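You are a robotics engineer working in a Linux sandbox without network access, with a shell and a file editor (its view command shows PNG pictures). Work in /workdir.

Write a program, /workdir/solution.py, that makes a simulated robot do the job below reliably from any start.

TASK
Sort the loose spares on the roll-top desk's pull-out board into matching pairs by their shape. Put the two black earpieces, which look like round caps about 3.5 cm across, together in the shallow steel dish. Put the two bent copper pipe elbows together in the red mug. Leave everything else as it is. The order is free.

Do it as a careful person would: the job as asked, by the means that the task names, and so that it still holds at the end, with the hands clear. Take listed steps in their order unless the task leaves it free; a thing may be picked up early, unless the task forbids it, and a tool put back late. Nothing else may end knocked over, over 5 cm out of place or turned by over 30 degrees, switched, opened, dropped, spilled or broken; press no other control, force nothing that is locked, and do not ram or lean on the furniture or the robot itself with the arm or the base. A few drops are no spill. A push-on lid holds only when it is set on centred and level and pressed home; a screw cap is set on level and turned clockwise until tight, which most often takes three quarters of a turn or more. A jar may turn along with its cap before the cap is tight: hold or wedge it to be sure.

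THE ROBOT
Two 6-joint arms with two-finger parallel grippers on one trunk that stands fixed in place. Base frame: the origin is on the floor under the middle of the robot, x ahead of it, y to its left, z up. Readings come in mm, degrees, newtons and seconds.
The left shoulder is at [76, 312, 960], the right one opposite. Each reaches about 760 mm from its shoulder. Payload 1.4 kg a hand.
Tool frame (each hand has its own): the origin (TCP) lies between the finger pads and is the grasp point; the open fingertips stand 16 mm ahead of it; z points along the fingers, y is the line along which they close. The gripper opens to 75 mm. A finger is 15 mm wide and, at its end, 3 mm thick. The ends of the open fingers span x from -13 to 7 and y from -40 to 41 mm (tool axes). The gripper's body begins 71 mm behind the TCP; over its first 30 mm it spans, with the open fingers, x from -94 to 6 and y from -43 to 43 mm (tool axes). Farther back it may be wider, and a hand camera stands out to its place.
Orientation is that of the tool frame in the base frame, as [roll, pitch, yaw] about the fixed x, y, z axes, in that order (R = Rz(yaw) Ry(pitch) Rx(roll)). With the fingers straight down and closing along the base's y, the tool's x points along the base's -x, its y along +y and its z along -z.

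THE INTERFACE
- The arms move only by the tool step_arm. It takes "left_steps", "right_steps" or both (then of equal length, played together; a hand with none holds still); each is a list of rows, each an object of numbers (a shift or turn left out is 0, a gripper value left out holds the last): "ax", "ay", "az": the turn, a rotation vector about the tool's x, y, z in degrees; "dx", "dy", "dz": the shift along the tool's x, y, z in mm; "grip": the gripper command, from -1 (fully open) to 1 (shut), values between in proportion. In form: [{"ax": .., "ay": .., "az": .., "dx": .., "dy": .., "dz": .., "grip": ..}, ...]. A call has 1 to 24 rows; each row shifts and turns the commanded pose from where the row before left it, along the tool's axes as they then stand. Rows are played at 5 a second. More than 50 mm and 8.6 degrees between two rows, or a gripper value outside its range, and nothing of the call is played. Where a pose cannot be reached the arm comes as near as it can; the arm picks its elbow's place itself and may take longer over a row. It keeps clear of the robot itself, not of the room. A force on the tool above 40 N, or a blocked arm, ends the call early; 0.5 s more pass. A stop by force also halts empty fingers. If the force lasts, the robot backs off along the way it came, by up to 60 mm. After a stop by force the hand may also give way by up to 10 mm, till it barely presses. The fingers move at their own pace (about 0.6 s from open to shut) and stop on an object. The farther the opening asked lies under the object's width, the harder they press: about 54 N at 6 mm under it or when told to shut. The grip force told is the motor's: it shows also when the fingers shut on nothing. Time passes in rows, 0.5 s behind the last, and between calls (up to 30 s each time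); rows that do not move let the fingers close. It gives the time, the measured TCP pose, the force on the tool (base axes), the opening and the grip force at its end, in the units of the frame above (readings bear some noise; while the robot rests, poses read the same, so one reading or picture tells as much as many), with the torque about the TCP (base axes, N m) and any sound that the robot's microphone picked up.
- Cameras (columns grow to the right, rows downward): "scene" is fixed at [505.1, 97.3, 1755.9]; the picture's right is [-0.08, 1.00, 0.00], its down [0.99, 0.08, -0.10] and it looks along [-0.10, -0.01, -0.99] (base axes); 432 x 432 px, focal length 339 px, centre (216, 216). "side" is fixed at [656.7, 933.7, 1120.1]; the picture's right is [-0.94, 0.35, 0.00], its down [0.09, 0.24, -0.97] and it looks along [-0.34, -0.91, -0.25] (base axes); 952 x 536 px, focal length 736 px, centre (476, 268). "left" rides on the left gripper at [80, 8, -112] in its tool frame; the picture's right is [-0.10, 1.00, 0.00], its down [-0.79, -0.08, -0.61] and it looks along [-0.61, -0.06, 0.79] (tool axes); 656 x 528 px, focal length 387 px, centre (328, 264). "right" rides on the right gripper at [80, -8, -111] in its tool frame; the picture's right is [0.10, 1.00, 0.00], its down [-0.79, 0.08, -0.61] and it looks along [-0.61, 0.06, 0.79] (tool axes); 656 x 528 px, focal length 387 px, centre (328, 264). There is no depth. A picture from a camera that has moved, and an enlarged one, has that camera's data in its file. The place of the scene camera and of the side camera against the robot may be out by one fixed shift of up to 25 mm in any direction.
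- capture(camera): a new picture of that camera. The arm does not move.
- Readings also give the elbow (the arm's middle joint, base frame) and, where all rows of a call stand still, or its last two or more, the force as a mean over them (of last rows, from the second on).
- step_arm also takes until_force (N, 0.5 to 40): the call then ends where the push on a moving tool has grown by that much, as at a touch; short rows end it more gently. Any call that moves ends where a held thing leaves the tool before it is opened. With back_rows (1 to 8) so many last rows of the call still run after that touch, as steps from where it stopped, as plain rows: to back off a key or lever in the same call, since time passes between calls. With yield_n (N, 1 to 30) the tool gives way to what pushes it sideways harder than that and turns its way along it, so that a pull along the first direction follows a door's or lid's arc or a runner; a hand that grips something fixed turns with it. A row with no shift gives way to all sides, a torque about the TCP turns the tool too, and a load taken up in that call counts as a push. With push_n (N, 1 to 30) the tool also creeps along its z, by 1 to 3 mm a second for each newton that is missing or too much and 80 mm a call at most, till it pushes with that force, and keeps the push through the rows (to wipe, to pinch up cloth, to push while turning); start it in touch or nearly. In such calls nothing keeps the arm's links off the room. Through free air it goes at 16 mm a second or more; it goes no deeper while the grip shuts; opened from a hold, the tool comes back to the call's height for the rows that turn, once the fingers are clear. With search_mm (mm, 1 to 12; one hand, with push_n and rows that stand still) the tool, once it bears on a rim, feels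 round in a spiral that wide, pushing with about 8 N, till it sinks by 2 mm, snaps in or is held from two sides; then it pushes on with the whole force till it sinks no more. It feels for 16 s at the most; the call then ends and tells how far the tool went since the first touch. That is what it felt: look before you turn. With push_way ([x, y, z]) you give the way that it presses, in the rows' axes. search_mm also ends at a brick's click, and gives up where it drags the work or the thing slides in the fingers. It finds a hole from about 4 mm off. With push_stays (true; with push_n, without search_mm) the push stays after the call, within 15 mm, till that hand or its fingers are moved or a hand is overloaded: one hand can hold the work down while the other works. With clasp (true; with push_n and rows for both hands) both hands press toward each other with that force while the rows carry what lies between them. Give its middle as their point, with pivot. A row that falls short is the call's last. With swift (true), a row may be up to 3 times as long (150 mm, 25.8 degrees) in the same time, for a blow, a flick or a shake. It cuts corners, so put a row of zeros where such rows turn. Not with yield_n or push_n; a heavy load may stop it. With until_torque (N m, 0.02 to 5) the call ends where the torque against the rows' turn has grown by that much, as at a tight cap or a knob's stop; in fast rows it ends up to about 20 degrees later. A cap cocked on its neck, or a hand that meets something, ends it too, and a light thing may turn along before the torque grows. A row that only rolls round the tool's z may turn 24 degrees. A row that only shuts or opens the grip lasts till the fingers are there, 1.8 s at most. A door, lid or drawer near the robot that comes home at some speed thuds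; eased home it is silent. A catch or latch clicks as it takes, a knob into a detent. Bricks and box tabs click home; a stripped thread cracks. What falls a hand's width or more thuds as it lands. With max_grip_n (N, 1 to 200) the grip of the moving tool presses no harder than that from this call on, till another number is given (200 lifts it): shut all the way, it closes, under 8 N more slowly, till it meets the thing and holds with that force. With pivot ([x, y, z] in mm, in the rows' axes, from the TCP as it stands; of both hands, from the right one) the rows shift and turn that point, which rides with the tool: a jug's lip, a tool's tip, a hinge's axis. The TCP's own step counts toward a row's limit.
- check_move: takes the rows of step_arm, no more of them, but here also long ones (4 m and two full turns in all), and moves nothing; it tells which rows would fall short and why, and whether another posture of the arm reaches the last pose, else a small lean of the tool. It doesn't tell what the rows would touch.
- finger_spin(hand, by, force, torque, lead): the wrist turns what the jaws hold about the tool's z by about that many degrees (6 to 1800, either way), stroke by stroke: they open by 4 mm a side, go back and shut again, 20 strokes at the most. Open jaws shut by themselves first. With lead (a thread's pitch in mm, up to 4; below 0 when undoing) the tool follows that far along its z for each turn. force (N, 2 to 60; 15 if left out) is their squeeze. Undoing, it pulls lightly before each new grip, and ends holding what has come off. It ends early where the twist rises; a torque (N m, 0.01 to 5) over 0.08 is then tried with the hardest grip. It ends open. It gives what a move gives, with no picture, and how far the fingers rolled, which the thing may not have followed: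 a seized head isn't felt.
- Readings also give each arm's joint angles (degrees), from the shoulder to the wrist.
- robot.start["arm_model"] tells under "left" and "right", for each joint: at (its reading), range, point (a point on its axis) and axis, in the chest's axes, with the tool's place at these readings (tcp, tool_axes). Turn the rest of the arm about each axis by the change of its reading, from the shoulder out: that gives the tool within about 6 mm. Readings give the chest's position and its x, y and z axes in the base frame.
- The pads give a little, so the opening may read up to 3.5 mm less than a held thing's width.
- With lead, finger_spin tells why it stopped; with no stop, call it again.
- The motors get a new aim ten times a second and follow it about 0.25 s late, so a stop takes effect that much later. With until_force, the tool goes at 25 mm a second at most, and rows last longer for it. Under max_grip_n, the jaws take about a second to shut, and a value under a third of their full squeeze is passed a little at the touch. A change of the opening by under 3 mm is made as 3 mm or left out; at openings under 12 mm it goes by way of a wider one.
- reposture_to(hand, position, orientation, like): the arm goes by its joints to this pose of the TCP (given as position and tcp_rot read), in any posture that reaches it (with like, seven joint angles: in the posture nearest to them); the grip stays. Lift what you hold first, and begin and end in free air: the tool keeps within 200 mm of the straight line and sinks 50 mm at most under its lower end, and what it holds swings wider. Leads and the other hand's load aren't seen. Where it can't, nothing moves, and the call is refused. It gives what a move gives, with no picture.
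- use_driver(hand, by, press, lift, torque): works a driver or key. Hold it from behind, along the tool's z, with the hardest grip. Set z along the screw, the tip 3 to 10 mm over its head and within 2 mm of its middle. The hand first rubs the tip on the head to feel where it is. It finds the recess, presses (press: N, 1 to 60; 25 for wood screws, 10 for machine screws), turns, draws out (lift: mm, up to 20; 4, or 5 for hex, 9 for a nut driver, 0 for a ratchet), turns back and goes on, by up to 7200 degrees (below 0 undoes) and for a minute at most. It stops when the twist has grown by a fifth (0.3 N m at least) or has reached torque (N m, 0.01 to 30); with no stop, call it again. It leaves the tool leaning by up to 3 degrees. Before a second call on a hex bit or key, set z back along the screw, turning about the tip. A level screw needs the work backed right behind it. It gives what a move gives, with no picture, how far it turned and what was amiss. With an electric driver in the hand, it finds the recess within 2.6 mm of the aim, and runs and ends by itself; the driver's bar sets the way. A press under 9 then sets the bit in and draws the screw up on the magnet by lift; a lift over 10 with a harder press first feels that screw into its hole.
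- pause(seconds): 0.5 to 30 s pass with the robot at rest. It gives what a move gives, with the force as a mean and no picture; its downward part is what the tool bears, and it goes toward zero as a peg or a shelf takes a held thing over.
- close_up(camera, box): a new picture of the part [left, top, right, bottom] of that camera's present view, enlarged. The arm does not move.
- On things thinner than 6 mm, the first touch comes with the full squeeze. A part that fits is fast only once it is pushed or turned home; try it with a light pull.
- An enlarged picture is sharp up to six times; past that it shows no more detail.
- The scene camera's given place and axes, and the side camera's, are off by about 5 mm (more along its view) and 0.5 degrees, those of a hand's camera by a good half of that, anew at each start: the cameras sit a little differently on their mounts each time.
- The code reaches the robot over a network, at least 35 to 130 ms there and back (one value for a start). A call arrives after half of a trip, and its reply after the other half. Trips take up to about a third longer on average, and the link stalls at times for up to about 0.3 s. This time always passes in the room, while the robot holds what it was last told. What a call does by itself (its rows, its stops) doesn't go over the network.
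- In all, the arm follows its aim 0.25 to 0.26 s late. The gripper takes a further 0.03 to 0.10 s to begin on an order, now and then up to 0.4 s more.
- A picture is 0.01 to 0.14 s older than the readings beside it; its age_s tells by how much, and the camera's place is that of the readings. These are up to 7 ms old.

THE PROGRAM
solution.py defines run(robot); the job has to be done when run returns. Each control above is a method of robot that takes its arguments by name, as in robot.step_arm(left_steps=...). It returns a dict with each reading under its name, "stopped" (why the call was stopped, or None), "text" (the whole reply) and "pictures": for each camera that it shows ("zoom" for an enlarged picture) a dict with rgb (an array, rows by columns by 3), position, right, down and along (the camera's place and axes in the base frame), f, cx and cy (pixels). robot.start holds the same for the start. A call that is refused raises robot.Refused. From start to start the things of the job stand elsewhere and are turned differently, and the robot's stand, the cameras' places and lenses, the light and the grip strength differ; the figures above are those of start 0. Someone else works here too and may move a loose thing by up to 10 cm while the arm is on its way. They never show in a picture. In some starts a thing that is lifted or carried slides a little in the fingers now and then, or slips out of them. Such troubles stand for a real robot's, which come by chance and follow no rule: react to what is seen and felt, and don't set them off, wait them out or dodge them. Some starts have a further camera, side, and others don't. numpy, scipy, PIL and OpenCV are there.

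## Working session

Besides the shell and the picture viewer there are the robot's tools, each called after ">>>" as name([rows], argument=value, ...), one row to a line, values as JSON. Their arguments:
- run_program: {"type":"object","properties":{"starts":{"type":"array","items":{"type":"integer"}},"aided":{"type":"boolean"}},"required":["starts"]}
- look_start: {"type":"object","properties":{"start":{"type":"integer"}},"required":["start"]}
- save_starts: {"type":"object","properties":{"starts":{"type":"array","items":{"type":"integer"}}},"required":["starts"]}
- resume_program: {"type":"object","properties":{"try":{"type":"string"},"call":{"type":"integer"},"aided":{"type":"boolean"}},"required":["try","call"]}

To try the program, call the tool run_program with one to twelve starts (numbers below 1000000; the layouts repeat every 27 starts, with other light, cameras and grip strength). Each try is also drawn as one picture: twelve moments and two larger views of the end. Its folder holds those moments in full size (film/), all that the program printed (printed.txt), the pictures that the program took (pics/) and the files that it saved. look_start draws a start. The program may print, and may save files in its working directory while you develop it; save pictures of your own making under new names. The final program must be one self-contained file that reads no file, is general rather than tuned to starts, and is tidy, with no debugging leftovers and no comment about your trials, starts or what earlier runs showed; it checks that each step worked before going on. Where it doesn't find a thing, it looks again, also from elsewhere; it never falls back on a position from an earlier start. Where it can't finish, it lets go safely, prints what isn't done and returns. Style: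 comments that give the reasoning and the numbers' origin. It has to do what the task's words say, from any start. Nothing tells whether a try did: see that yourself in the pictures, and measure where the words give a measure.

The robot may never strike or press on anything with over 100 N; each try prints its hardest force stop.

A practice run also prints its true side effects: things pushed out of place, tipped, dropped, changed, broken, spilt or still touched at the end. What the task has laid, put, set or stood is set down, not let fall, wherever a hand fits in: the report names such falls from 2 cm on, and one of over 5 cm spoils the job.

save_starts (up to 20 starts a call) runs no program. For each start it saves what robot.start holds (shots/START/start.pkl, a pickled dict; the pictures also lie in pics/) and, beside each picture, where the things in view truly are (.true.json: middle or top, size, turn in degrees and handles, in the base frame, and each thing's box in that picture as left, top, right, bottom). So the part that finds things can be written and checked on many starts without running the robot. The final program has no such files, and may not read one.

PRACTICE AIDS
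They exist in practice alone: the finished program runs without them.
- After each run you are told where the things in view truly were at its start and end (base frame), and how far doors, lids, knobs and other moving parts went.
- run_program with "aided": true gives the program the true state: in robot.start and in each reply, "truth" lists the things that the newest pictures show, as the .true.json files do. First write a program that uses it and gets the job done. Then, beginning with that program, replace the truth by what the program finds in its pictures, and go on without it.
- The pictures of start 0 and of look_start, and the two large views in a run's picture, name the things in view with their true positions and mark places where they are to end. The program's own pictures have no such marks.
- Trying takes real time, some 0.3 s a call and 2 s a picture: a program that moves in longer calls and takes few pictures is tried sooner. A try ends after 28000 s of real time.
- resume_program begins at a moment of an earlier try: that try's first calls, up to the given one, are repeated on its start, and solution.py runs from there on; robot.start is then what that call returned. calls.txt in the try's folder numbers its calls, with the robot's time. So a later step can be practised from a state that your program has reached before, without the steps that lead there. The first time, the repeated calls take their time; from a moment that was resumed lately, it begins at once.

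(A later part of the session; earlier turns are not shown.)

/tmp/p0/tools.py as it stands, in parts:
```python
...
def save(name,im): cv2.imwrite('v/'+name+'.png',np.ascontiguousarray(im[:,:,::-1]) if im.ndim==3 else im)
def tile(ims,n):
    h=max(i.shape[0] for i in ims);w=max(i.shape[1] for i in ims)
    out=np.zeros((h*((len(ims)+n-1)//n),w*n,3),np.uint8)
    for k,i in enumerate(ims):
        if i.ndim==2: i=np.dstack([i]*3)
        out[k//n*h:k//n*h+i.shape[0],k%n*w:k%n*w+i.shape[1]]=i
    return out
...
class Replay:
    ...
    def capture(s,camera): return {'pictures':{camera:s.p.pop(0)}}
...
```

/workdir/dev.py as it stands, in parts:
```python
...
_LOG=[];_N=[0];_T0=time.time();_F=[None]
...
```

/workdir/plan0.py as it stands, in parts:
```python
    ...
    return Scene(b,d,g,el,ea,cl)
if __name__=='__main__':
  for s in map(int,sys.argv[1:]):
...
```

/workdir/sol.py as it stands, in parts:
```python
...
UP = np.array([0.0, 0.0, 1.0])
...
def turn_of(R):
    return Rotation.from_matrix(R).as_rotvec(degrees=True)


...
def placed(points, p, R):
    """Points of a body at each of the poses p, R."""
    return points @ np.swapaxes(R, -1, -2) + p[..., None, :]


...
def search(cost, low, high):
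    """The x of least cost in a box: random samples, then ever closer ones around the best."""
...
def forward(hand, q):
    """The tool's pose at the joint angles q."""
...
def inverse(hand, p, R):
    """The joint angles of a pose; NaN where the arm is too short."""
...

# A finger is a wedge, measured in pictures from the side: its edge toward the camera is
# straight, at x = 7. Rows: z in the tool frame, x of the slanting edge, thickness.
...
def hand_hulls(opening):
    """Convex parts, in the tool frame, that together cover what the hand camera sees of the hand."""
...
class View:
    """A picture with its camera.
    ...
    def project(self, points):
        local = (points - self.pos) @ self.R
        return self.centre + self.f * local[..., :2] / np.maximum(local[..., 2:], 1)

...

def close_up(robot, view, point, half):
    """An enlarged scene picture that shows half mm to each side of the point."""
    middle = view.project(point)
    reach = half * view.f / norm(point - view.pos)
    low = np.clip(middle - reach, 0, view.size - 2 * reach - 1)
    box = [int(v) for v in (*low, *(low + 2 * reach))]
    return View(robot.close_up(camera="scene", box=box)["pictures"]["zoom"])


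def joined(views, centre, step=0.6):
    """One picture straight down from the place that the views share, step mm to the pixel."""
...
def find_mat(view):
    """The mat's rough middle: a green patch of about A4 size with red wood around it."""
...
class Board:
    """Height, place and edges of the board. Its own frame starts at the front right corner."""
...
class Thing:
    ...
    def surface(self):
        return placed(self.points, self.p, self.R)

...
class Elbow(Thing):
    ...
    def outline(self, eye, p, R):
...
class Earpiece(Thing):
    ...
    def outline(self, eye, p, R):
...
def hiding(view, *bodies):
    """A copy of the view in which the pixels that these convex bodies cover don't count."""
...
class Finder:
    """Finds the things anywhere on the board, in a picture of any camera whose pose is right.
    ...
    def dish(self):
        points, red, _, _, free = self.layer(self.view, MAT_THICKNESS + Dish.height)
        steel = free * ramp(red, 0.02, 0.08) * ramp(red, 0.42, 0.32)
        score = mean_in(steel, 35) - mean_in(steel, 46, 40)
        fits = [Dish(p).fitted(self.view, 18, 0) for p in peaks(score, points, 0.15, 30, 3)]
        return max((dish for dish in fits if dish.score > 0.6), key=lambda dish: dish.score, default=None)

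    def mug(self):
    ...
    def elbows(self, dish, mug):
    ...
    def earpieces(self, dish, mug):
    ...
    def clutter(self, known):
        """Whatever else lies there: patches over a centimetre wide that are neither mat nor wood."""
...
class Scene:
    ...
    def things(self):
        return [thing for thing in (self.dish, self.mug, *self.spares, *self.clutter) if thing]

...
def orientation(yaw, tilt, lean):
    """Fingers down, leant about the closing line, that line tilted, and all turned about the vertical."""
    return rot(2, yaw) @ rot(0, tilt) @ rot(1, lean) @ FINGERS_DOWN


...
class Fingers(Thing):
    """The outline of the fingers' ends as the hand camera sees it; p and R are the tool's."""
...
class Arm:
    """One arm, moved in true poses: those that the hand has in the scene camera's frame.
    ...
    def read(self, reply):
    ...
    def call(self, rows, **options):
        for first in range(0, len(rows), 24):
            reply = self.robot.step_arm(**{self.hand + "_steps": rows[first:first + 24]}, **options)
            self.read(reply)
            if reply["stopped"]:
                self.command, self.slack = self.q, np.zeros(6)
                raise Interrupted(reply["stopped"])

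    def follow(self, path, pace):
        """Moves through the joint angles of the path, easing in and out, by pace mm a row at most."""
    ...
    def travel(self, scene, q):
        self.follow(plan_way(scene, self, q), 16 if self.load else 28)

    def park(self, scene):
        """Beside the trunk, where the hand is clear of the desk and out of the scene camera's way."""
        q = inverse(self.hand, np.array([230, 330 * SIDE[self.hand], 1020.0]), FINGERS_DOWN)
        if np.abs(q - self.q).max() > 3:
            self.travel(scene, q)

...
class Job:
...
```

View /workdir/runs/007_start0/film.png

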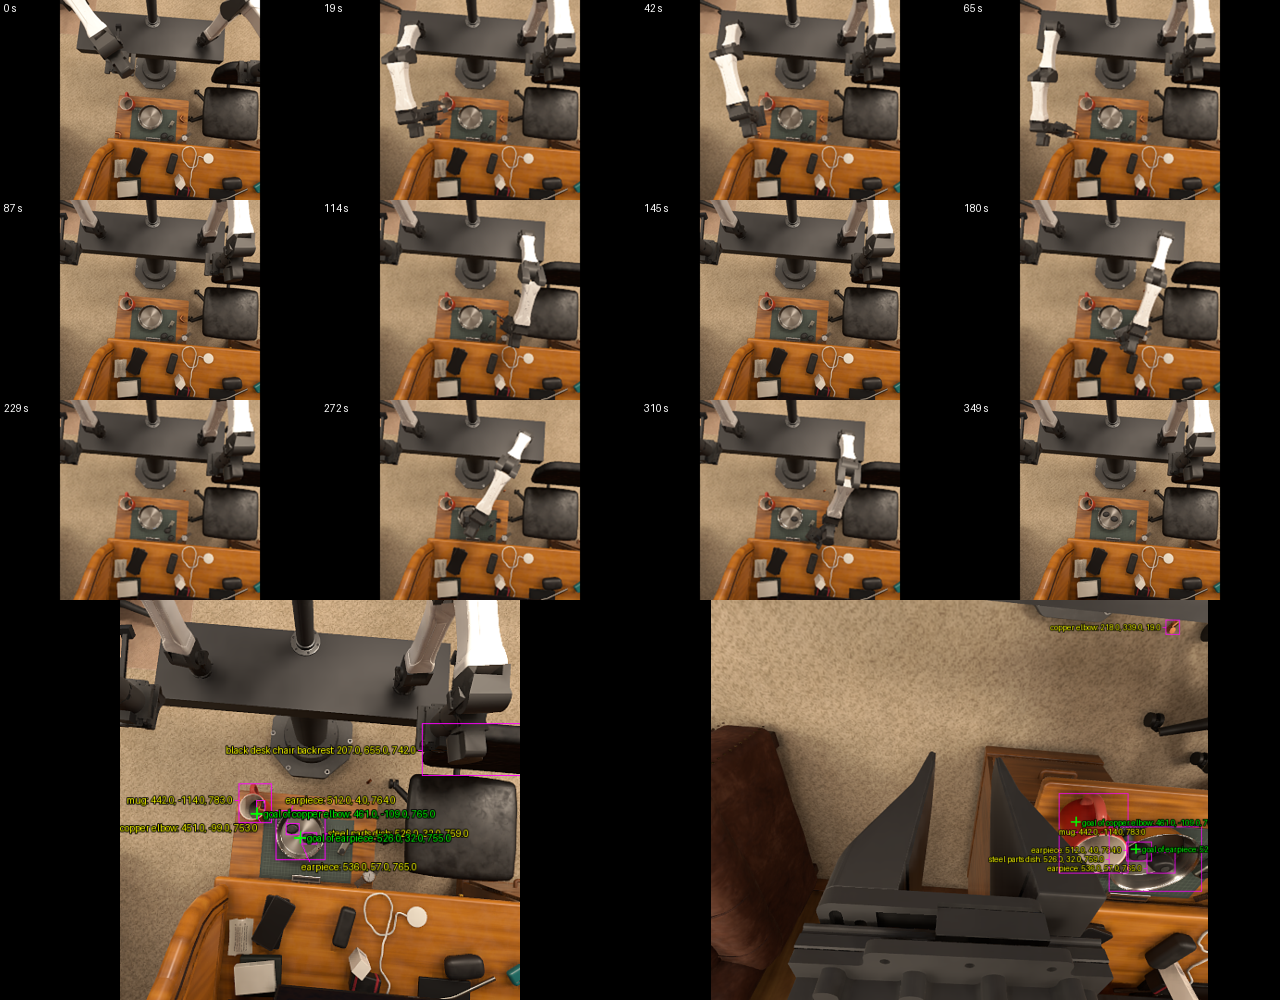

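```bash
cd /workdir && cat >> dev.py <<'E'
_sur=Job.survey
def _sur2(s,*a,**k):
    r=_sur(s,*a,**k); _LOG.append(('scene',dict(n=_N[0],things=[(type(t).__name__,dict(vars(t))) for t in s.scene.things()],board=dict(vars(s.board))),None)); return r
Job.survey=_sur2
E
cat > rv.py <<'E'
"""python3 rv.py RUN call call ... : hand pictures with the model drawn in"""
from tools import *
import sol as S,sys
from sol import *
def load(run):
    st,L=pickle.load(open(glob.glob(f'runs/{run}*/log.pkl')[0] if '_' not in run else f'runs/{run}/log.pkl','rb'))
    return st,L
def dec(p): return {**p,'rgb':cv2.imdecode(p['rgb'],1)}
def calls(L): return [None]+[e for e in L if e[2] is not None]
def mk(name,d):
    c=getattr(S,name);t=c.__new__(c);t.__dict__.update(d);return t
def scene_at(L,n):
    sc=[e[1] for e in L if e[0]=='scene' and e[1]['n']<=n]
    if sc: return [mk(*t) for t in sc[-1]['things']],mk('Board',sc[-1]['board'])
    C=calls(L); k=max(i for i in range(1,n+1) if C[i][0]=='close_up')
    Z=[View(dec(list(C[i][2]['pictures'].values())[0])) for i in range(k-6,k+1)]
    m,c=find_mat(Z[0]); top=joined(Z,m+(-20,-10,0)); b=Board(top,m)
    F=Finder(b,top,b.mat_red,b.mat_grey); d=F.dish(); g=F.mug(); T=[d,g]+F.elbows(d,g)+F.earpieces(d,g)
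    return T+F.clutter(T),b
def view_at(L,n):
    k=[e[1] for e in L if e[0]=='look' and e[1]['n']==n][0]
    v=View(dec(calls(L)[n][2]['pictures'][k['hand']])); v.pos,v.R=k['pos'],k['R']
    return hiding(v,*[placed(h,*k['pose']) for h in hand_hulls(k['opening'])]),k
def dots(im,v,P,c=(0,255,255)):
    for u in v.project(P):
        if np.all(np.abs(u)<3000): cv2.circle(im,(int(round(u[0]*8)),int(round(u[1]*8))),9,c,-1,cv2.LINE_AA,3)
def drawn(L,n):
    v,k=view_at(L,n); im=(255*(v.rgb/255.)**0.8).astype(np.uint8).copy(); T,b=scene_at(L,n); p,R=k['pose']
    for t in T:
        if isinstance(t,Clutter): dots(im,v,t.surface(),(255,0,255))
        else: dots(im,v,t.outline(v.pos,t.p[None],t.R[None])[0][0])
    dots(im,v,Fingers(p,R,k['opening']).outline(None,p[None],R[None])[0][0],(255,255,0))
    if k['load']:
        t=(Elbow if 'elbow' in k['load'][0] else Earpiece)(p+R@k['load'][1]);t.R=R@k['load'][2]
        dots(im,v,t.outline(v.pos,t.p[None],t.R[None])[0][0],(0,255,0))
    cv2.putText(im,str(n),(5,25),0,0.9,(255,255,0),2)
    return im[:470,30:630]
if __name__=='__main__':
    st,L=load(sys.argv[1]); save('a',tile([drawn(L,int(n)) for n in sys.argv[2:]],3))
E
python3 rv.py 007 29 37 39 44 81 92 125 169 197; python3 - <<'E'
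from rv import *
np.set_printoptions(precision=2)
st,L=load('007')
for e in L:
    if e[0]=='follow' and (17<e[1]['n']<45 or 60<e[1]['n']<76): k=e[1];print(k['n'],k['q']-k['goal'],k['command']-k['q'],k['err'].round(1),k['q'][2].round())
E
grep -v '^start' /tmp/p0/out.txt | awk '{print}' | wc -l
```

```text
18 [ 0.14 -1.25  0.27 -1.36  0.31 -0.13] [ 0.12  1.25 -0.12 -0.01  0.02  0.38] [ 6.9  0.8 11.3] 30.0
20 [-0.14 -0.5   2.27 -0.62  0.08  0.17] [-0.06  1.75 -2.39  1.18 -0.54  0.21] [-4.7 -1.6 -6.4] 28.0
21 [ 0.16  1.43 -2.11  1.44 -0.09 -0.14] [ 0.1   0.32  0.55 -0.26 -0.45 -0.12] [-2.1  1.8 -4. ] 24.0
22 [-0.16  0.6   0.76 -0.32 -0.12  0.  ] [ 0.25 -1.56  0.52 -0.5   0.16  0.35] [-3.5 -1.3 -9.1] 27.0
23 [-0.06 -1.31  0.66 -0.31  0.08  0.06] [ 0.31 -0.25 -0.86  0.38  0.07  0.23] [ 3.  -0.8  9.4] 27.0
25 [ 0.09  1.14 -1.96  1.   -0.08 -0.14] [ 0.22 -0.11  1.1  -0.62 -0.08  0.43] [-0.3  1.1 -1.6] 21.0
26 [-0.1  -0.45  1.34 -0.73  0.15  0.1 ] [ 0.01 -0.94  0.22 -0.45  0.01  0.33] [-0.8 -1.4 -2.3] 24.0
27 [-0.04 -0.28  1.41 -1.16 -0.24  0.05] [ 0.04  0.62 -1.91  1.26 -0.24 -0.21] [-0.5  0.1 -3.1] 24.0
28 [ 0.07 -0.2  -0.92  0.87  0.1   0.04] [-0.03  0.81 -0.64  0.39  0.14 -0.25] [1.1 0.5 5.7] 22.0
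30 [-0.09 -0.7   1.55 -0.33 -0.46 -0.04] [ 0.17  1.51 -0.85  0.72  0.12  0.27] [-2.1  0.1  0. ] 19.0
31 [ 0.06 -0.89  2.28 -0.67 -0.68  0.17] [ 0.32  2.4  -1.58  1.39  1.28  0.1 ] [-3.2  2.  -1.2] 20.0
32 [-0.07 -0.56  1.54 -0.36 -0.57  0.06] [ 0.39  2.4  -0.84  1.75  1.85 -0.44] [-2.5  0.5 -1.1] 19.0
33 [-0.11 -0.64  1.79 -0.54 -0.67  0.07] [ 0.5   2.48 -1.08  2.02  2.11 -0.51] [-2.4  0.4 -1.2] 19.0
35 [0.41 1.11 0.16 0.   1.4  0.45] [-0.24 -1.76  1.4  -0.92  0.04 -0.35] [ -4.2   0.9 -14.3] 24.0
36 [ 0.12 -0.27 -0.64  0.    0.23 -0.06] [-0.36 -1.49  1.32 -0.92 -0.67 -0.29] [2.9 0.7 5.4] 23.0
38 [-0.3  -0.85  1.83 -1.76 -0.86 -0.09] [ 0.26 -0.63 -0.27  0.28  0.67 -0.2 ] [-1.2 -0.6 -2.6] 85.0
40 [ 0.27  0.14 -0.31  0.63  0.43  0.09] [-0.01  0.5   0.04 -0.35  0.24 -0.29] [-1.2  0.3  0.6] 86.0
42 [-0.11  0.08 -0.52  0.27  0.2  -0.06] [-0.21  0.43  0.57 -0.62 -0.44 -0.23] [ 2.2 -0.3  1.8] 91.0
43 [-0.04  0.06 -0.09  0.1   0.06  0.23] [-0.17 -0.57  0.66 -0.72 -0.49  0.02] [ 0.3 -0.3  0. ] 92.0
62 [ 0.01 -0.55  1.24 -0.63  0.08  0.02] [-0.22  0.91  0.2   0.05  0.1  -0.33] [-2.4  0.3 -0.7] 62.0
63 [-0.03  0.34 -0.4   0.82 -0.03  0.09] [-0.19  0.57 -0.12 -0.21 -0.36 -0.41] [-2.3  0.3 -0.9] 60.0
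64 [ 0.21  0.38 -0.13 -0.24 -0.05 -0.07] [-0.08 -1.09  0.74 -0.54 -0.01 -0.34] [ 0.2 -1.9 -2.5] 60.0
65 [-0.15  0.03  0.15 -0.17 -0.05 -0.04] [ 0.07 -1.12  0.59  0.19  0.23  0.17] [-0.1  1.1 -0.8] 60.0
67 [-0.01 -0.95  0.53 -0.24  0.2   0.05] [ 0.08  1.11  0.06 -0.13  0.02  0.11] [1.4 0.6 5.3] 62.0
68 [ 0.1   0.5  -0.58  0.71 -0.19 -0.05] [-0.01  0.62 -0.08 -0.29 -0.27 -0.31] [-1.6 -1.3 -1.3] 61.0
69 [-0.19  0.38 -0.04 -0.39 -0.17  0.13] [-0.12 -1.04  0.67 -0.46  0.38  0.04] [ 0.8  1.  -2.9] 61.0
70 [-0.   -0.08  0.69 -0.24  0.13 -0.35] [-0.14 -0.96 -0.01  0.34  0.26 -0.1 ] [-2.8  0.7 -2.1] 62.0
72 [ 0.06 -0.31 -0.38 -0.2  -0.01  0.1 ] [-0.19  0.63 -0.35 -0.03 -0.22  0.29] [ 4.1 -0.7  3.9] 61.0
73 [ 0.03 -0.02 -0.02  0.63 -0.09 -0.03] [-0.22  0.65  0.39 -0.09 -0.07 -0.16] [-2.5 -0.3  0.5] 61.0
74 [ 0.01  0.35 -0.26  0.15  0.19  0.24] [-0.23  0.3   0.66 -0.8   0.16 -0.05] [-0.2  0.4 -1.8] 61.0
75 [-0.02  0.1  -0.09 -0.19 -0.12 -0.18] [-0.21 -1.08  0.74 -0.61 -0.2  -0.23] [ 0.8 -0.2 -0.4] 61.0
161
```

View /workdir/v/a.png

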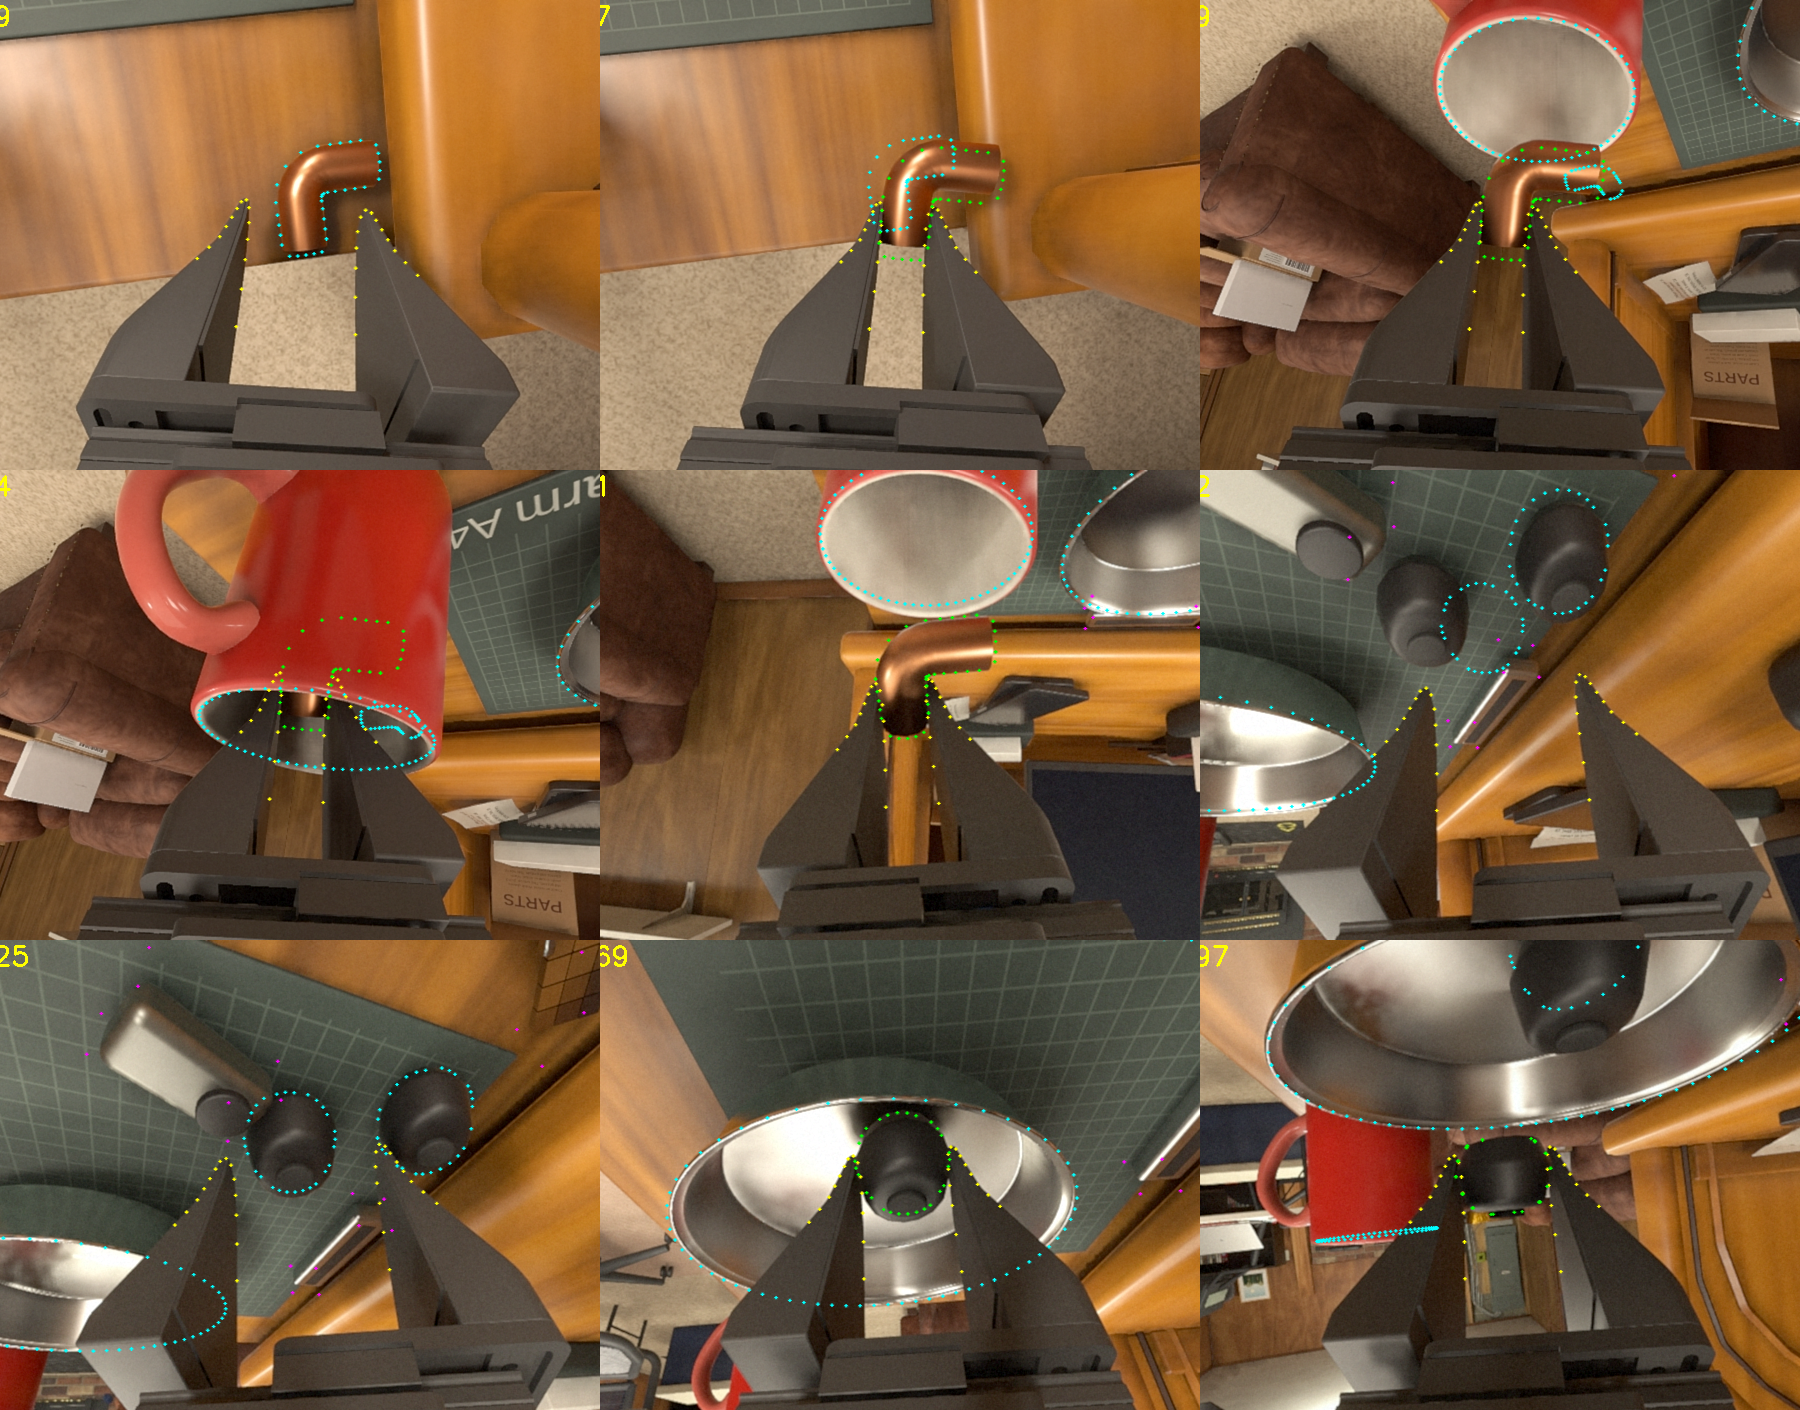

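```bash
cd /workdir && cat sol.py > solution.py && cat >> solution.py <<'E'

import pickle,time
def run(robot):
    t0=time.time();out=[]
    a=Arm(robot,'left'); Arm(robot,'right').park(None)
    def cmd(qs):
        rows=[]
        for q in qs:
            (p0, p1), (R0, R1) = forward(a.hand, np.array([a.command, q]))
            rows.append(dict(zip(("dx", "dy", "dz", "ax", "ay", "az"), map(float,[*(p1 - p0) @ R0, *turn_of(R0.T @ R1)])))); a.command=q
        a.call(rows)
    for name,q in(('far',inverse('left',np.array([660,330,860.]),orientation(0,0,-42))),('near',inverse('left',np.array([480,330,870.]),orientation(0,0,-10)))):
        print(name,q)
        a.travel(None,q) if False else a.follow(q[None]+0,25)
        c=a.command.copy()
        for j in range(5):
            s=(0.1,0.25,0.25,0.15,0.15)[j]
            for k in list(range(1,13))+list(range(11,-1,-1)):
                d=np.eye(6)[j]*s*k*(-1 if j==1 else 1); cmd([c+d]); out.append((name,'stair',j,a.command.copy(),a.q.copy()))
        p,R=forward('left',c)
        for rep in range(3):
          for n in(2,4,8,16):
            for up in(1,-1):
                zs=np.linspace(0,20,n+1)[1:] if up>0 else np.linspace(20,0,n+1)[1:]
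                cmd(inverse('left',p+zs[:,None]*UP,np.tile(R,(n,1,1)))); out.append((name,'ramp',(n,up),a.command.copy(),a.q.copy()))
                if rep==0: a.read(robot.pause(seconds=1.0)); out.append((name,'pause',(n,up),a.command.copy(),a.q.copy()))
        print(time.time()-t0)
    for i in range(3):
        t0=time.time();robot.capture(camera='left');t1=time.time();robot.capture(camera='scene');t2=time.time();robot.close_up(camera='scene',box=[100,100,180,180]);t3=time.time();robot.close_up(camera='scene',box=[100,100,260,260]);print(t1-t0,t2-t1,t3-t2,time.time()-t3)
    pickle.dump(out,open('fr.pkl','wb'))
E
python3 -c "
from sol import *
print(inverse('left',np.array([660,330,860.]),orientation(0,0,-42)),inverse('left',np.array([480,330,870.]),orientation(0,0,-10)))"; awk '/^start/{s=$2} /G/{print s,$0}' /tmp/p0/out.txt | python3 -c "
import sys,re,collections
B=collections.defaultdict(list)
for l in sys.stdin:
    s=l.split()[0];k=re.search(r'(cop|ear) \[.*?\]',l).group(0);g=float(re.search(r'G (\S+)',l).group(1));r=float(re.search(r'R (\S+)',l).group(1));B[s,k].append((g+r/2,l.strip()))
W=sorted((min(v) for v in B.values()),reverse=True);print(len(W))
for w in W[:10]: print(w[1])"
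```

```text
[-3.2937246  51.58811244 64.99189725 21.46708889 87.79673878 -2.4489219 ] [-3.95044482 36.53116186 80.48528233 53.0068378  89.31453949 -3.89061441]
108
7   cop [ 695. -125.] r G 9.8 hold 0 [-19.  -5. -49.] m 5.0 sp 12 | R 2.5 [ -2. -46.  -0.   1.  16.] 3.6s
20   cop [ 682. -189.] r G 7.5 hold 1 [ -8. -14. -48.] m 4.3 sp 17 | R 3.3 [ 10. -51.  -1.  -2.  17.] 3.6s
26   ear [746. 171.] l G 8.3 hold 0 [  4.  17. -54.] m 3.4 sp 18 | R 0.0 [-0.  0.  8. 27.  1.] 4.3s
26   ear [735. 128.] l G 5.7 hold 0 [  3.  15. -54.] m 3.9 sp 23 | R 0.0 [ 0.  0. 23. 16.  1.] 4.5s
24   cop [ 649. -132.] r G 4.5 hold 0 [-26.   3. -24.] m 6.0 sp 21 | R 0.8 [ 4. -1.  1. -0. 23.] 3.8s
9   cop [697. -38.] r G 3.4 hold 2 [  4.   0. -50.] m 6.9 sp 24 | R 1.9 [ -1. -21.  -1.   1.  14.] 3.6s
10   cop [ 642. -110.] r G 2.7 hold 1 [ -0.  -8. -40.] m 5.4 sp 24 | R 3.1 [ 11. -47.  -0.  -2.  17.] 3.4s
9   ear [696. 271.] l G 3.1 hold 0 [  1.   6. -49.] m 5.9 sp 15 | R 0.0 [-0.  0. 24. 15.  0.] 4.4s
20   ear [696. 120.] l G 3.1 hold 0 [  3.   5. -49.] m 6.3 sp 14 | R 0.0 [ 0. -0. 28.  2.  0.] 4.5s
8   ear [646. 220.] l G 3.0 hold 0 [  2.   5. -48.] m 6.0 sp 14 | R 0.0 [ 0. -0. 26. 10.  1.] 3.6s
```

>>> run_program(starts=[0,1])

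```text
start 0: the program ran to its end; ended at 323 s after 319 calls; force stops 0; side effects: none; picture: runs/008_start0/film.png
truly, at the start (base frame, mm): earpiece middle [646.0, 170.0, 750.0], turned -150.0 degrees; steel parts dish middle [525.0, 33.0, 759.0], turned -180.0 degrees; earpiece middle [635.0, 127.0, 751.0], turned -150.0 degrees; copper elbow middle [520.0, 233.0, 744.0], turned -28.0 degrees; mug middle [441.0, -114.0, 783.0], turned -168.0 degrees; copper elbow middle [652.0, -160.0, 744.0], turned 179.0 degrees; black desk chair backrest middle [207.0, 655.0, 742.0], turned to -0.0 degrees (shut 0.0, open 18.0)
truly, at the end (base frame, mm): earpiece middle [646.0, 170.0, 750.0], turned -150.0 degrees; steel parts dish middle [525.0, 33.0, 759.0], turned -180.0 degrees; earpiece middle [635.0, 127.0, 751.0], turned -150.0 degrees; copper elbow middle [520.0, 233.0, 744.0], turned -28.0 degrees; mug middle [441.0, -114.0, 783.0], turned -168.0 degrees; copper elbow middle [652.0, -160.0, 744.0], turned 179.0 degrees; wristwatch middle [638.0, 257.0, 741.0], turned -140.0 degrees; case opener middle [560.0, 167.0, 747.0], turned 155.0 degrees; charging puck middle [740.0, 400.0, 783.0], turned 180.0 degrees; work mat middle [570.0, 55.0, 736.0], turned -179.0 degrees; tool case middle [783.0, 185.0, 798.0], turned 168.0 degrees; link tool middle [663.0, 61.0, 744.0], turned -180.0 degrees; roll-top desk right writing board middle [638.0, 43.0, 725.0], slid to 300.0 (shut 0.0, open 320.0); charger box middle [868.0, 232.0, 827.0], turned 145.0 degrees; black desk chair backrest middle [207.0, 655.0, 742.0], turned to -0.0 degrees (shut 0.0, open 18.0); computer mouse middle [865.0, 538.0, 802.0], turned -170.0 degrees
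truly, parts that move: black desk chair backrest turns from 0 (shut) to 18 (open) degrees: -0 at the start, -0 to -0 on the way, -0 at the end; roll-top desk right writing board slides from 0 (shut) to 320 (open) mm: 300 at the start, 300 to 300 on the way, 300 at the end
far [-3.2937246  51.58811244 64.99189725 21.46708889 87.79673878 -2.4489219 ]
272.2651960849762
near [-3.95044482 36.53116186 80.48528233 53.0068378  89.31453949 -3.89061441]
546.6216106414795
1.1575965881347656 0.5809783935546875 0.47979164123535156 0.5802006721496582
0.8202357292175293 0.5250906944274902 0.5373713970184326 0.5244626998901367
0.8116664886474609 0.6151561737060547 0.4713432788848877 0.565899133682251

start 1: the program ran to its end; ended at 323 s after 319 calls; force stops 0; side effects: none; picture: runs/008_start1/film.png
truly, at the start (base frame, mm): earpiece middle [597.0, 220.0, 750.0], turned -150.0 degrees; steel parts dish middle [475.0, 82.0, 759.0], turned 180.0 degrees; earpiece middle [585.0, 177.0, 751.0], turned -150.0 degrees; copper elbow middle [503.0, 283.0, 744.0], turned -160.0 degrees; mug middle [445.0, -80.0, 783.0], turned -90.0 degrees; copper elbow middle [580.0, -67.0, 744.0], turned -50.0 degrees; black desk chair backrest middle [157.0, 705.0, 742.0], turned to -0.0 degrees (shut 0.0, open 18.0); work mat middle [520.0, 105.0, 736.0], turned -179.0 degrees
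truly, at the end (base frame, mm): earpiece middle [597.0, 220.0, 750.0], turned -150.0 degrees; steel parts dish middle [475.0, 82.0, 759.0], turned 180.0 degrees; earpiece middle [585.0, 177.0, 751.0], turned -150.0 degrees; copper elbow middle [503.0, 283.0, 744.0], turned -160.0 degrees; mug middle [445.0, -80.0, 783.0], turned -90.0 degrees; copper elbow middle [580.0, -67.0, 744.0], turned -50.0 degrees; case opener middle [510.0, 217.0, 747.0], turned 155.0 degrees; wristwatch middle [588.0, 306.0, 741.0], turned -140.0 degrees; work mat middle [520.0, 105.0, 736.0], turned -179.0 degrees; tool case middle [733.0, 235.0, 798.0], turned 168.0 degrees; link tool middle [613.0, 110.0, 744.0], turned 180.0 degrees; roll-top desk right writing board middle [588.0, 92.0, 725.0], slid to 300.0 (shut 0.0, open 320.0); charger box middle [818.0, 282.0, 827.0], turned 145.0 degrees; bit case middle [880.0, 305.0, 801.0], turned 170.0 degrees; phone middle [740.0, 28.0, 793.0], turned -114.0 degrees; phone middle [740.0, 25.0, 784.0], turned -98.0 degrees
truly, parts that move: black desk chair backrest turns from 0 (shut) to 18 (open) degrees: -0 at the start, -0 to -0 on the way, -0 at the end; roll-top desk right writing board slides from 0 (shut) to 320 (open) mm: 300 at the start, 300 to 300 on the way, 300 at the end
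far [-3.2937246  51.58811244 64.99189725 21.46708889 87.79673878 -2.4489219 ]
275.47975993156433
near [-3.95044482 36.53116186 80.48528233 53.0068378  89.31453949 -3.89061441]
543.3146624565125
1.217174768447876 0.6029407978057861 0.4919464588165283 0.5884594917297363
0.784599781036377 0.5080211162567139 0.4746575355529785 0.5525648593902588
0.7531223297119141 0.5545389652252197 0.46767425537109375 0.5674998760223389
```

```bash
cd /workdir && python3 - <<'E'
import pickle,numpy as np
from sol import *
np.set_printoptions(precision=2,suppress=True,linewidth=220)
for s in(0,1):
    O=pickle.load(open(f'runs/008_start{s}/fr.pkl','rb'))
    for name in('far','near'):
        for j in range(5):
            if s==1 and j not in(1,2): continue
            E=[o for o in O if o[:3]==(name,'stair',j)]
            print(s,name,j,'cmd-q',' '.join('%.2f'%(o[3][j]-o[4][j]) for o in E))
        for up in(1,-1):
          for n in(2,4,8,16):
            E=[o for o in O if o[:3]==(name,'ramp',(n,up))];P=[o for o in O if o[:3]==(name,'pause',(n,up))]
            print('   ramp',up,n,np.array([forward('left',o[4])[0]-forward('left',o[3])[0] for o in E])[:,[0,2]].ravel().round(1),'pause',(forward('left',P[0][4])[0]-forward('left',E[0][4])[0]).round(1),(E[1][3]-E[1][4])[1:4])
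E
```

```text
0 far 0 cmd-q 0.25 0.20 0.07 0.06 0.09 0.15 0.16 0.22 0.14 0.16 0.15 0.19 0.10 -0.04 -0.08 -0.12 -0.11 -0.21 -0.23 -0.25 -0.32 -0.23 -0.28 -0.28
0 far 1 cmd-q 0.06 -0.06 -0.37 -0.56 -0.85 -1.10 -0.96 -1.12 -0.86 -0.81 -1.09 -0.94 -0.61 -0.32 -0.17 0.11 0.39 0.61 0.78 0.47 0.78 0.87 0.76 0.90
0 far 2 cmd-q -0.05 0.21 0.09 -0.02 0.09 -0.24 -0.42 -0.05 -0.74 -0.39 -0.46 -0.24 -0.36 -0.51 -0.06 -0.20 -0.43 -0.51 -0.63 -0.48 -0.67 -0.64 -0.21 -0.32
0 far 3 cmd-q -0.03 0.12 0.12 0.28 0.40 0.57 0.72 -0.14 0.34 0.29 0.46 -0.19 -0.10 -0.49 -0.44 0.33 -0.01 -0.15 0.30 0.02 -0.17 -0.16 -0.35 -0.50
0 far 4 cmd-q 0.06 0.20 0.27 0.43 0.04 0.22 0.38 0.05 0.20 0.29 0.44 0.32 0.14 0.06 -0.07 -0.22 -0.40 -0.27 -0.42 0.06 -0.04 -0.19 -0.34 -0.49
   ramp 1 2 [ -1.5 -10.2  -1.3  -9.5  -1.9 -10.4] pause [0.1 0.  0.1] [-0.64 -0.71  0.75]
   ramp 1 4 [ -2.8 -13.   -4.2 -14.8  -3.5 -12.2] pause [ 0.1 -0.   0.2] [-0.66 -1.59  1.06]
   ramp 1 8 [ -3.4 -13.2  -3.2 -12.1  -1.7  -9.5] pause [ 0.1 -0.   0.1] [-0.63 -1.13  0.76]
   ramp 1 16 [ -1.9 -11.1  -1.8 -11.5  -3.2 -12.6] pause [0.1 0.  0.1] [-0.62 -1.21  1.23]
   ramp -1 2 [1.  3.4 0.7 3.1 0.5 3. ] pause [-0.1 -0.1 -0.3] [ 0.45 -0.36  0.41]
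   ramp -1 4 [-0.2  0.7  0.5  2.6  1.6  6.9] pause [-0.1  0.  -0.2] [ 0.31 -0.12  0.11]
   ramp -1 8 [ 1.2  4.2 -0.4  2.3  0.1  3.1] pause [-0.1  0.  -0.1] [ 0.44 -0.38  0.14]
   ramp -1 16 [ 0.7  3.1  0.2  2.8 -0.3  3.1] pause [-0.6  0.8  0.1] [ 0.48 -0.45  0.37]
0 near 0 cmd-q -0.25 -0.14 -0.10 -0.06 0.04 0.14 0.15 0.15 0.19 0.29 0.35 0.30 0.21 0.13 0.01 -0.03 -0.03 -0.09 -0.06 -0.22 -0.18 -0.28 -0.24 -0.32
0 near 1 cmd-q -0.86 -0.95 -0.75 -1.09 -0.93 -1.12 -1.27 -1.04 -1.26 -1.06 -1.30 -1.32 -1.07 -0.75 -0.49 -0.30 -0.05 0.12 0.49 0.59 0.70 0.69 0.40 0.60
0 near 2 cmd-q -0.13 -0.09 -0.51 -0.30 -0.52 -0.27 -0.33 -0.23 0.02 -0.35 -0.07 -0.07 -0.36 -0.59 -0.48 -0.50 -0.76 -0.26 -0.31 -0.34 -0.42 -0.69 -0.13 -0.64
0 near 3 cmd-q 0.57 0.31 0.44 0.57 0.36 0.37 0.53 0.13 0.25 0.40 0.05 0.17 0.00 -0.20 0.21 0.09 -0.07 -0.22 0.35 0.23 0.08 0.36 0.07 -0.06
0 near 4 cmd-q -0.03 0.15 0.29 0.24 0.39 0.34 0.59 0.54 0.48 0.54 0.49 0.46 0.30 0.15 -0.00 -0.15 -0.31 -0.15 -0.30 -0.15 -0.30 -0.45 -0.39 -0.35
   ramp 1 2 [-3.7 -9.7 -4.6 -8.9 -1.8 -5.5] pause [ 0.2 -0.3  0.2] [-0.47 -1.34  0.64]
   ramp 1 4 [-2.8 -8.3 -4.2 -8.1 -3.8 -8.1] pause [0.1 0.1 0.1] [-0.31 -1.4   0.76]
   ramp 1 8 [-2.6 -7.6 -2.4 -6.8 -2.8 -5.8] pause [ 0.1 -0.   0.1] [-0.37 -0.99  0.71]
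   ramp 1 16 [-1.5 -8.  -2.6 -7.9 -2.6 -6.8] pause [-0.2  0.1  0.2] [-0.37 -1.24  0.96]
   ramp -1 2 [ 0.8  0.9 -0.1  1.4  1.7  3.2] pause [-0.8 -0.7 -0.6] [ 0.42 -0.37  0.3 ]
   ramp -1 4 [ 1.2  2.1 -0.5  1.4 -0.7  1.5] pause [0. 0. 0.] [ 0.41 -0.35  0.19]
   ramp -1 8 [-0.6 -0.   0.6  2.4  1.3  4.1] pause [0. 0. 0.] [ 0.4  -0.1   0.15]
   ramp -1 16 [-1.4  0.1  0.2  2.9  1.3  4.7] pause [-0.1  0.   0. ] [ 0.51 -0.17  0.11]
1 far 1 cmd-q 0.36 0.05 -0.08 -0.44 -0.68 -0.79 -0.75 -1.04 -0.49 -0.70 -0.84 -1.03 -0.75 -0.50 -0.19 -0.00 0.23 0.41 0.66 0.97 0.90 1.12 1.11 0.93
1 far 2 cmd-q -0.51 -0.06 -0.03 -0.09 -0.10 -0.55 -0.26 -0.05 -0.02 -0.04 0.22 -0.24 -0.42 -0.57 -0.50 -0.84 -0.18 -0.21 -0.57 -0.60 -0.53 -0.84 -0.95 -0.74
   ramp 1 2 [ -3.8 -15.3  -2.6 -10.9  -4.6 -13.3] pause [ 0.1 -0.   0.1] [-0.56 -1.08  0.84]
   ramp 1 4 [ -4.8 -14.8  -2.9 -11.6  -3.2 -11.4] pause [ 0.6 -0.   1. ] [-0.52 -1.32  1.04]
   ramp 1 8 [ -3.3 -11.9  -3.6 -11.6  -3.4 -10.7] pause [ 0.1 -0.4  0.3] [-0.49 -1.27  0.76]
   ramp 1 16 [ -3.6 -13.4  -2.8 -11.4  -3.2 -11.2] pause [ 0.1 -0.   0.2] [-0.43 -1.48  1.21]
   ramp -1 2 [-1.2 -0.1  2.1  6.6  1.2  5.4] pause [-0.1 -0.  -0.3] [0.52 0.15 0.13]
   ramp -1 4 [ 0.1  3.3 -1.2  1.9  1.1  6.1] pause [0. 0. 0.] [ 0.54 -0.59  0.16]
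   ramp -1 8 [ 1.4  5.2 -0.   4.1 -0.8  3.5] pause [-0.1 -0.1 -0.1] [ 0.6  -0.35  0.15]
   ramp -1 16 [ 0.5  4.6  0.2  4.4 -0.7  3.6] pause [-0.1 -0.  -0.2] [ 0.47  0.01 -0.18]
1 near 1 cmd-q -0.66 -0.87 -0.67 -0.81 -1.13 -0.60 -0.94 -0.61 -0.94 -0.67 -0.88 -0.86 -0.61 -0.43 -0.23 0.01 0.32 0.44 0.68 0.71 0.71 0.65 0.59 0.52
1 near 2 cmd-q -0.46 -0.41 -0.22 -0.18 -0.51 -0.33 -0.14 -0.42 -0.45 -0.28 -0.25 -0.31 -0.61 -0.76 -0.85 -1.01 -0.76 -0.60 -0.24 -0.08 -0.30 -0.61 -0.35 -0.58
   ramp 1 2 [-1.5 -7.1 -4.7 -9.  -3.3 -8.2] pause [ 0.  -0.1  0.1] [-0.61 -1.11  0.38]
   ramp 1 4 [-1.8 -6.9 -3.  -7.7 -0.8 -5.3] pause [0.  0.  0.1] [-0.56 -0.88  0.5 ]
   ramp 1 8 [-2.6 -8.  -1.3 -5.5 -2.  -6.4] pause [0.1 0.  0.1] [-0.58 -0.34  0.27]
   ramp 1 16 [-2.1 -8.8 -2.6 -7.5 -3.1 -8.8] pause [0. 0. 0.] [-0.55 -0.85  0.56]
   ramp -1 2 [1.7 2.8 1.4 4.3 2.1 4.5] pause [-0.5  0.6 -0.7] [ 0.34  0.46 -0.34]
   ramp -1 4 [-0.5  0.6  0.6  3.6  0.4  2.3] pause [-0.  -0.1 -0.1] [ 0.29  0.38 -0.4 ]
   ramp -1 8 [ 0.9  1.9  1.3  3.8 -0.5  1.4] pause [-0.  -0.1  0. ] [ 0.32  0.37 -0.23]
   ramp -1 16 [-0.7  0.4  0.9  2.4  1.   2.9] pause [-0.1  0.1  0.1] [ 0.26  0.15 -0.04]
```

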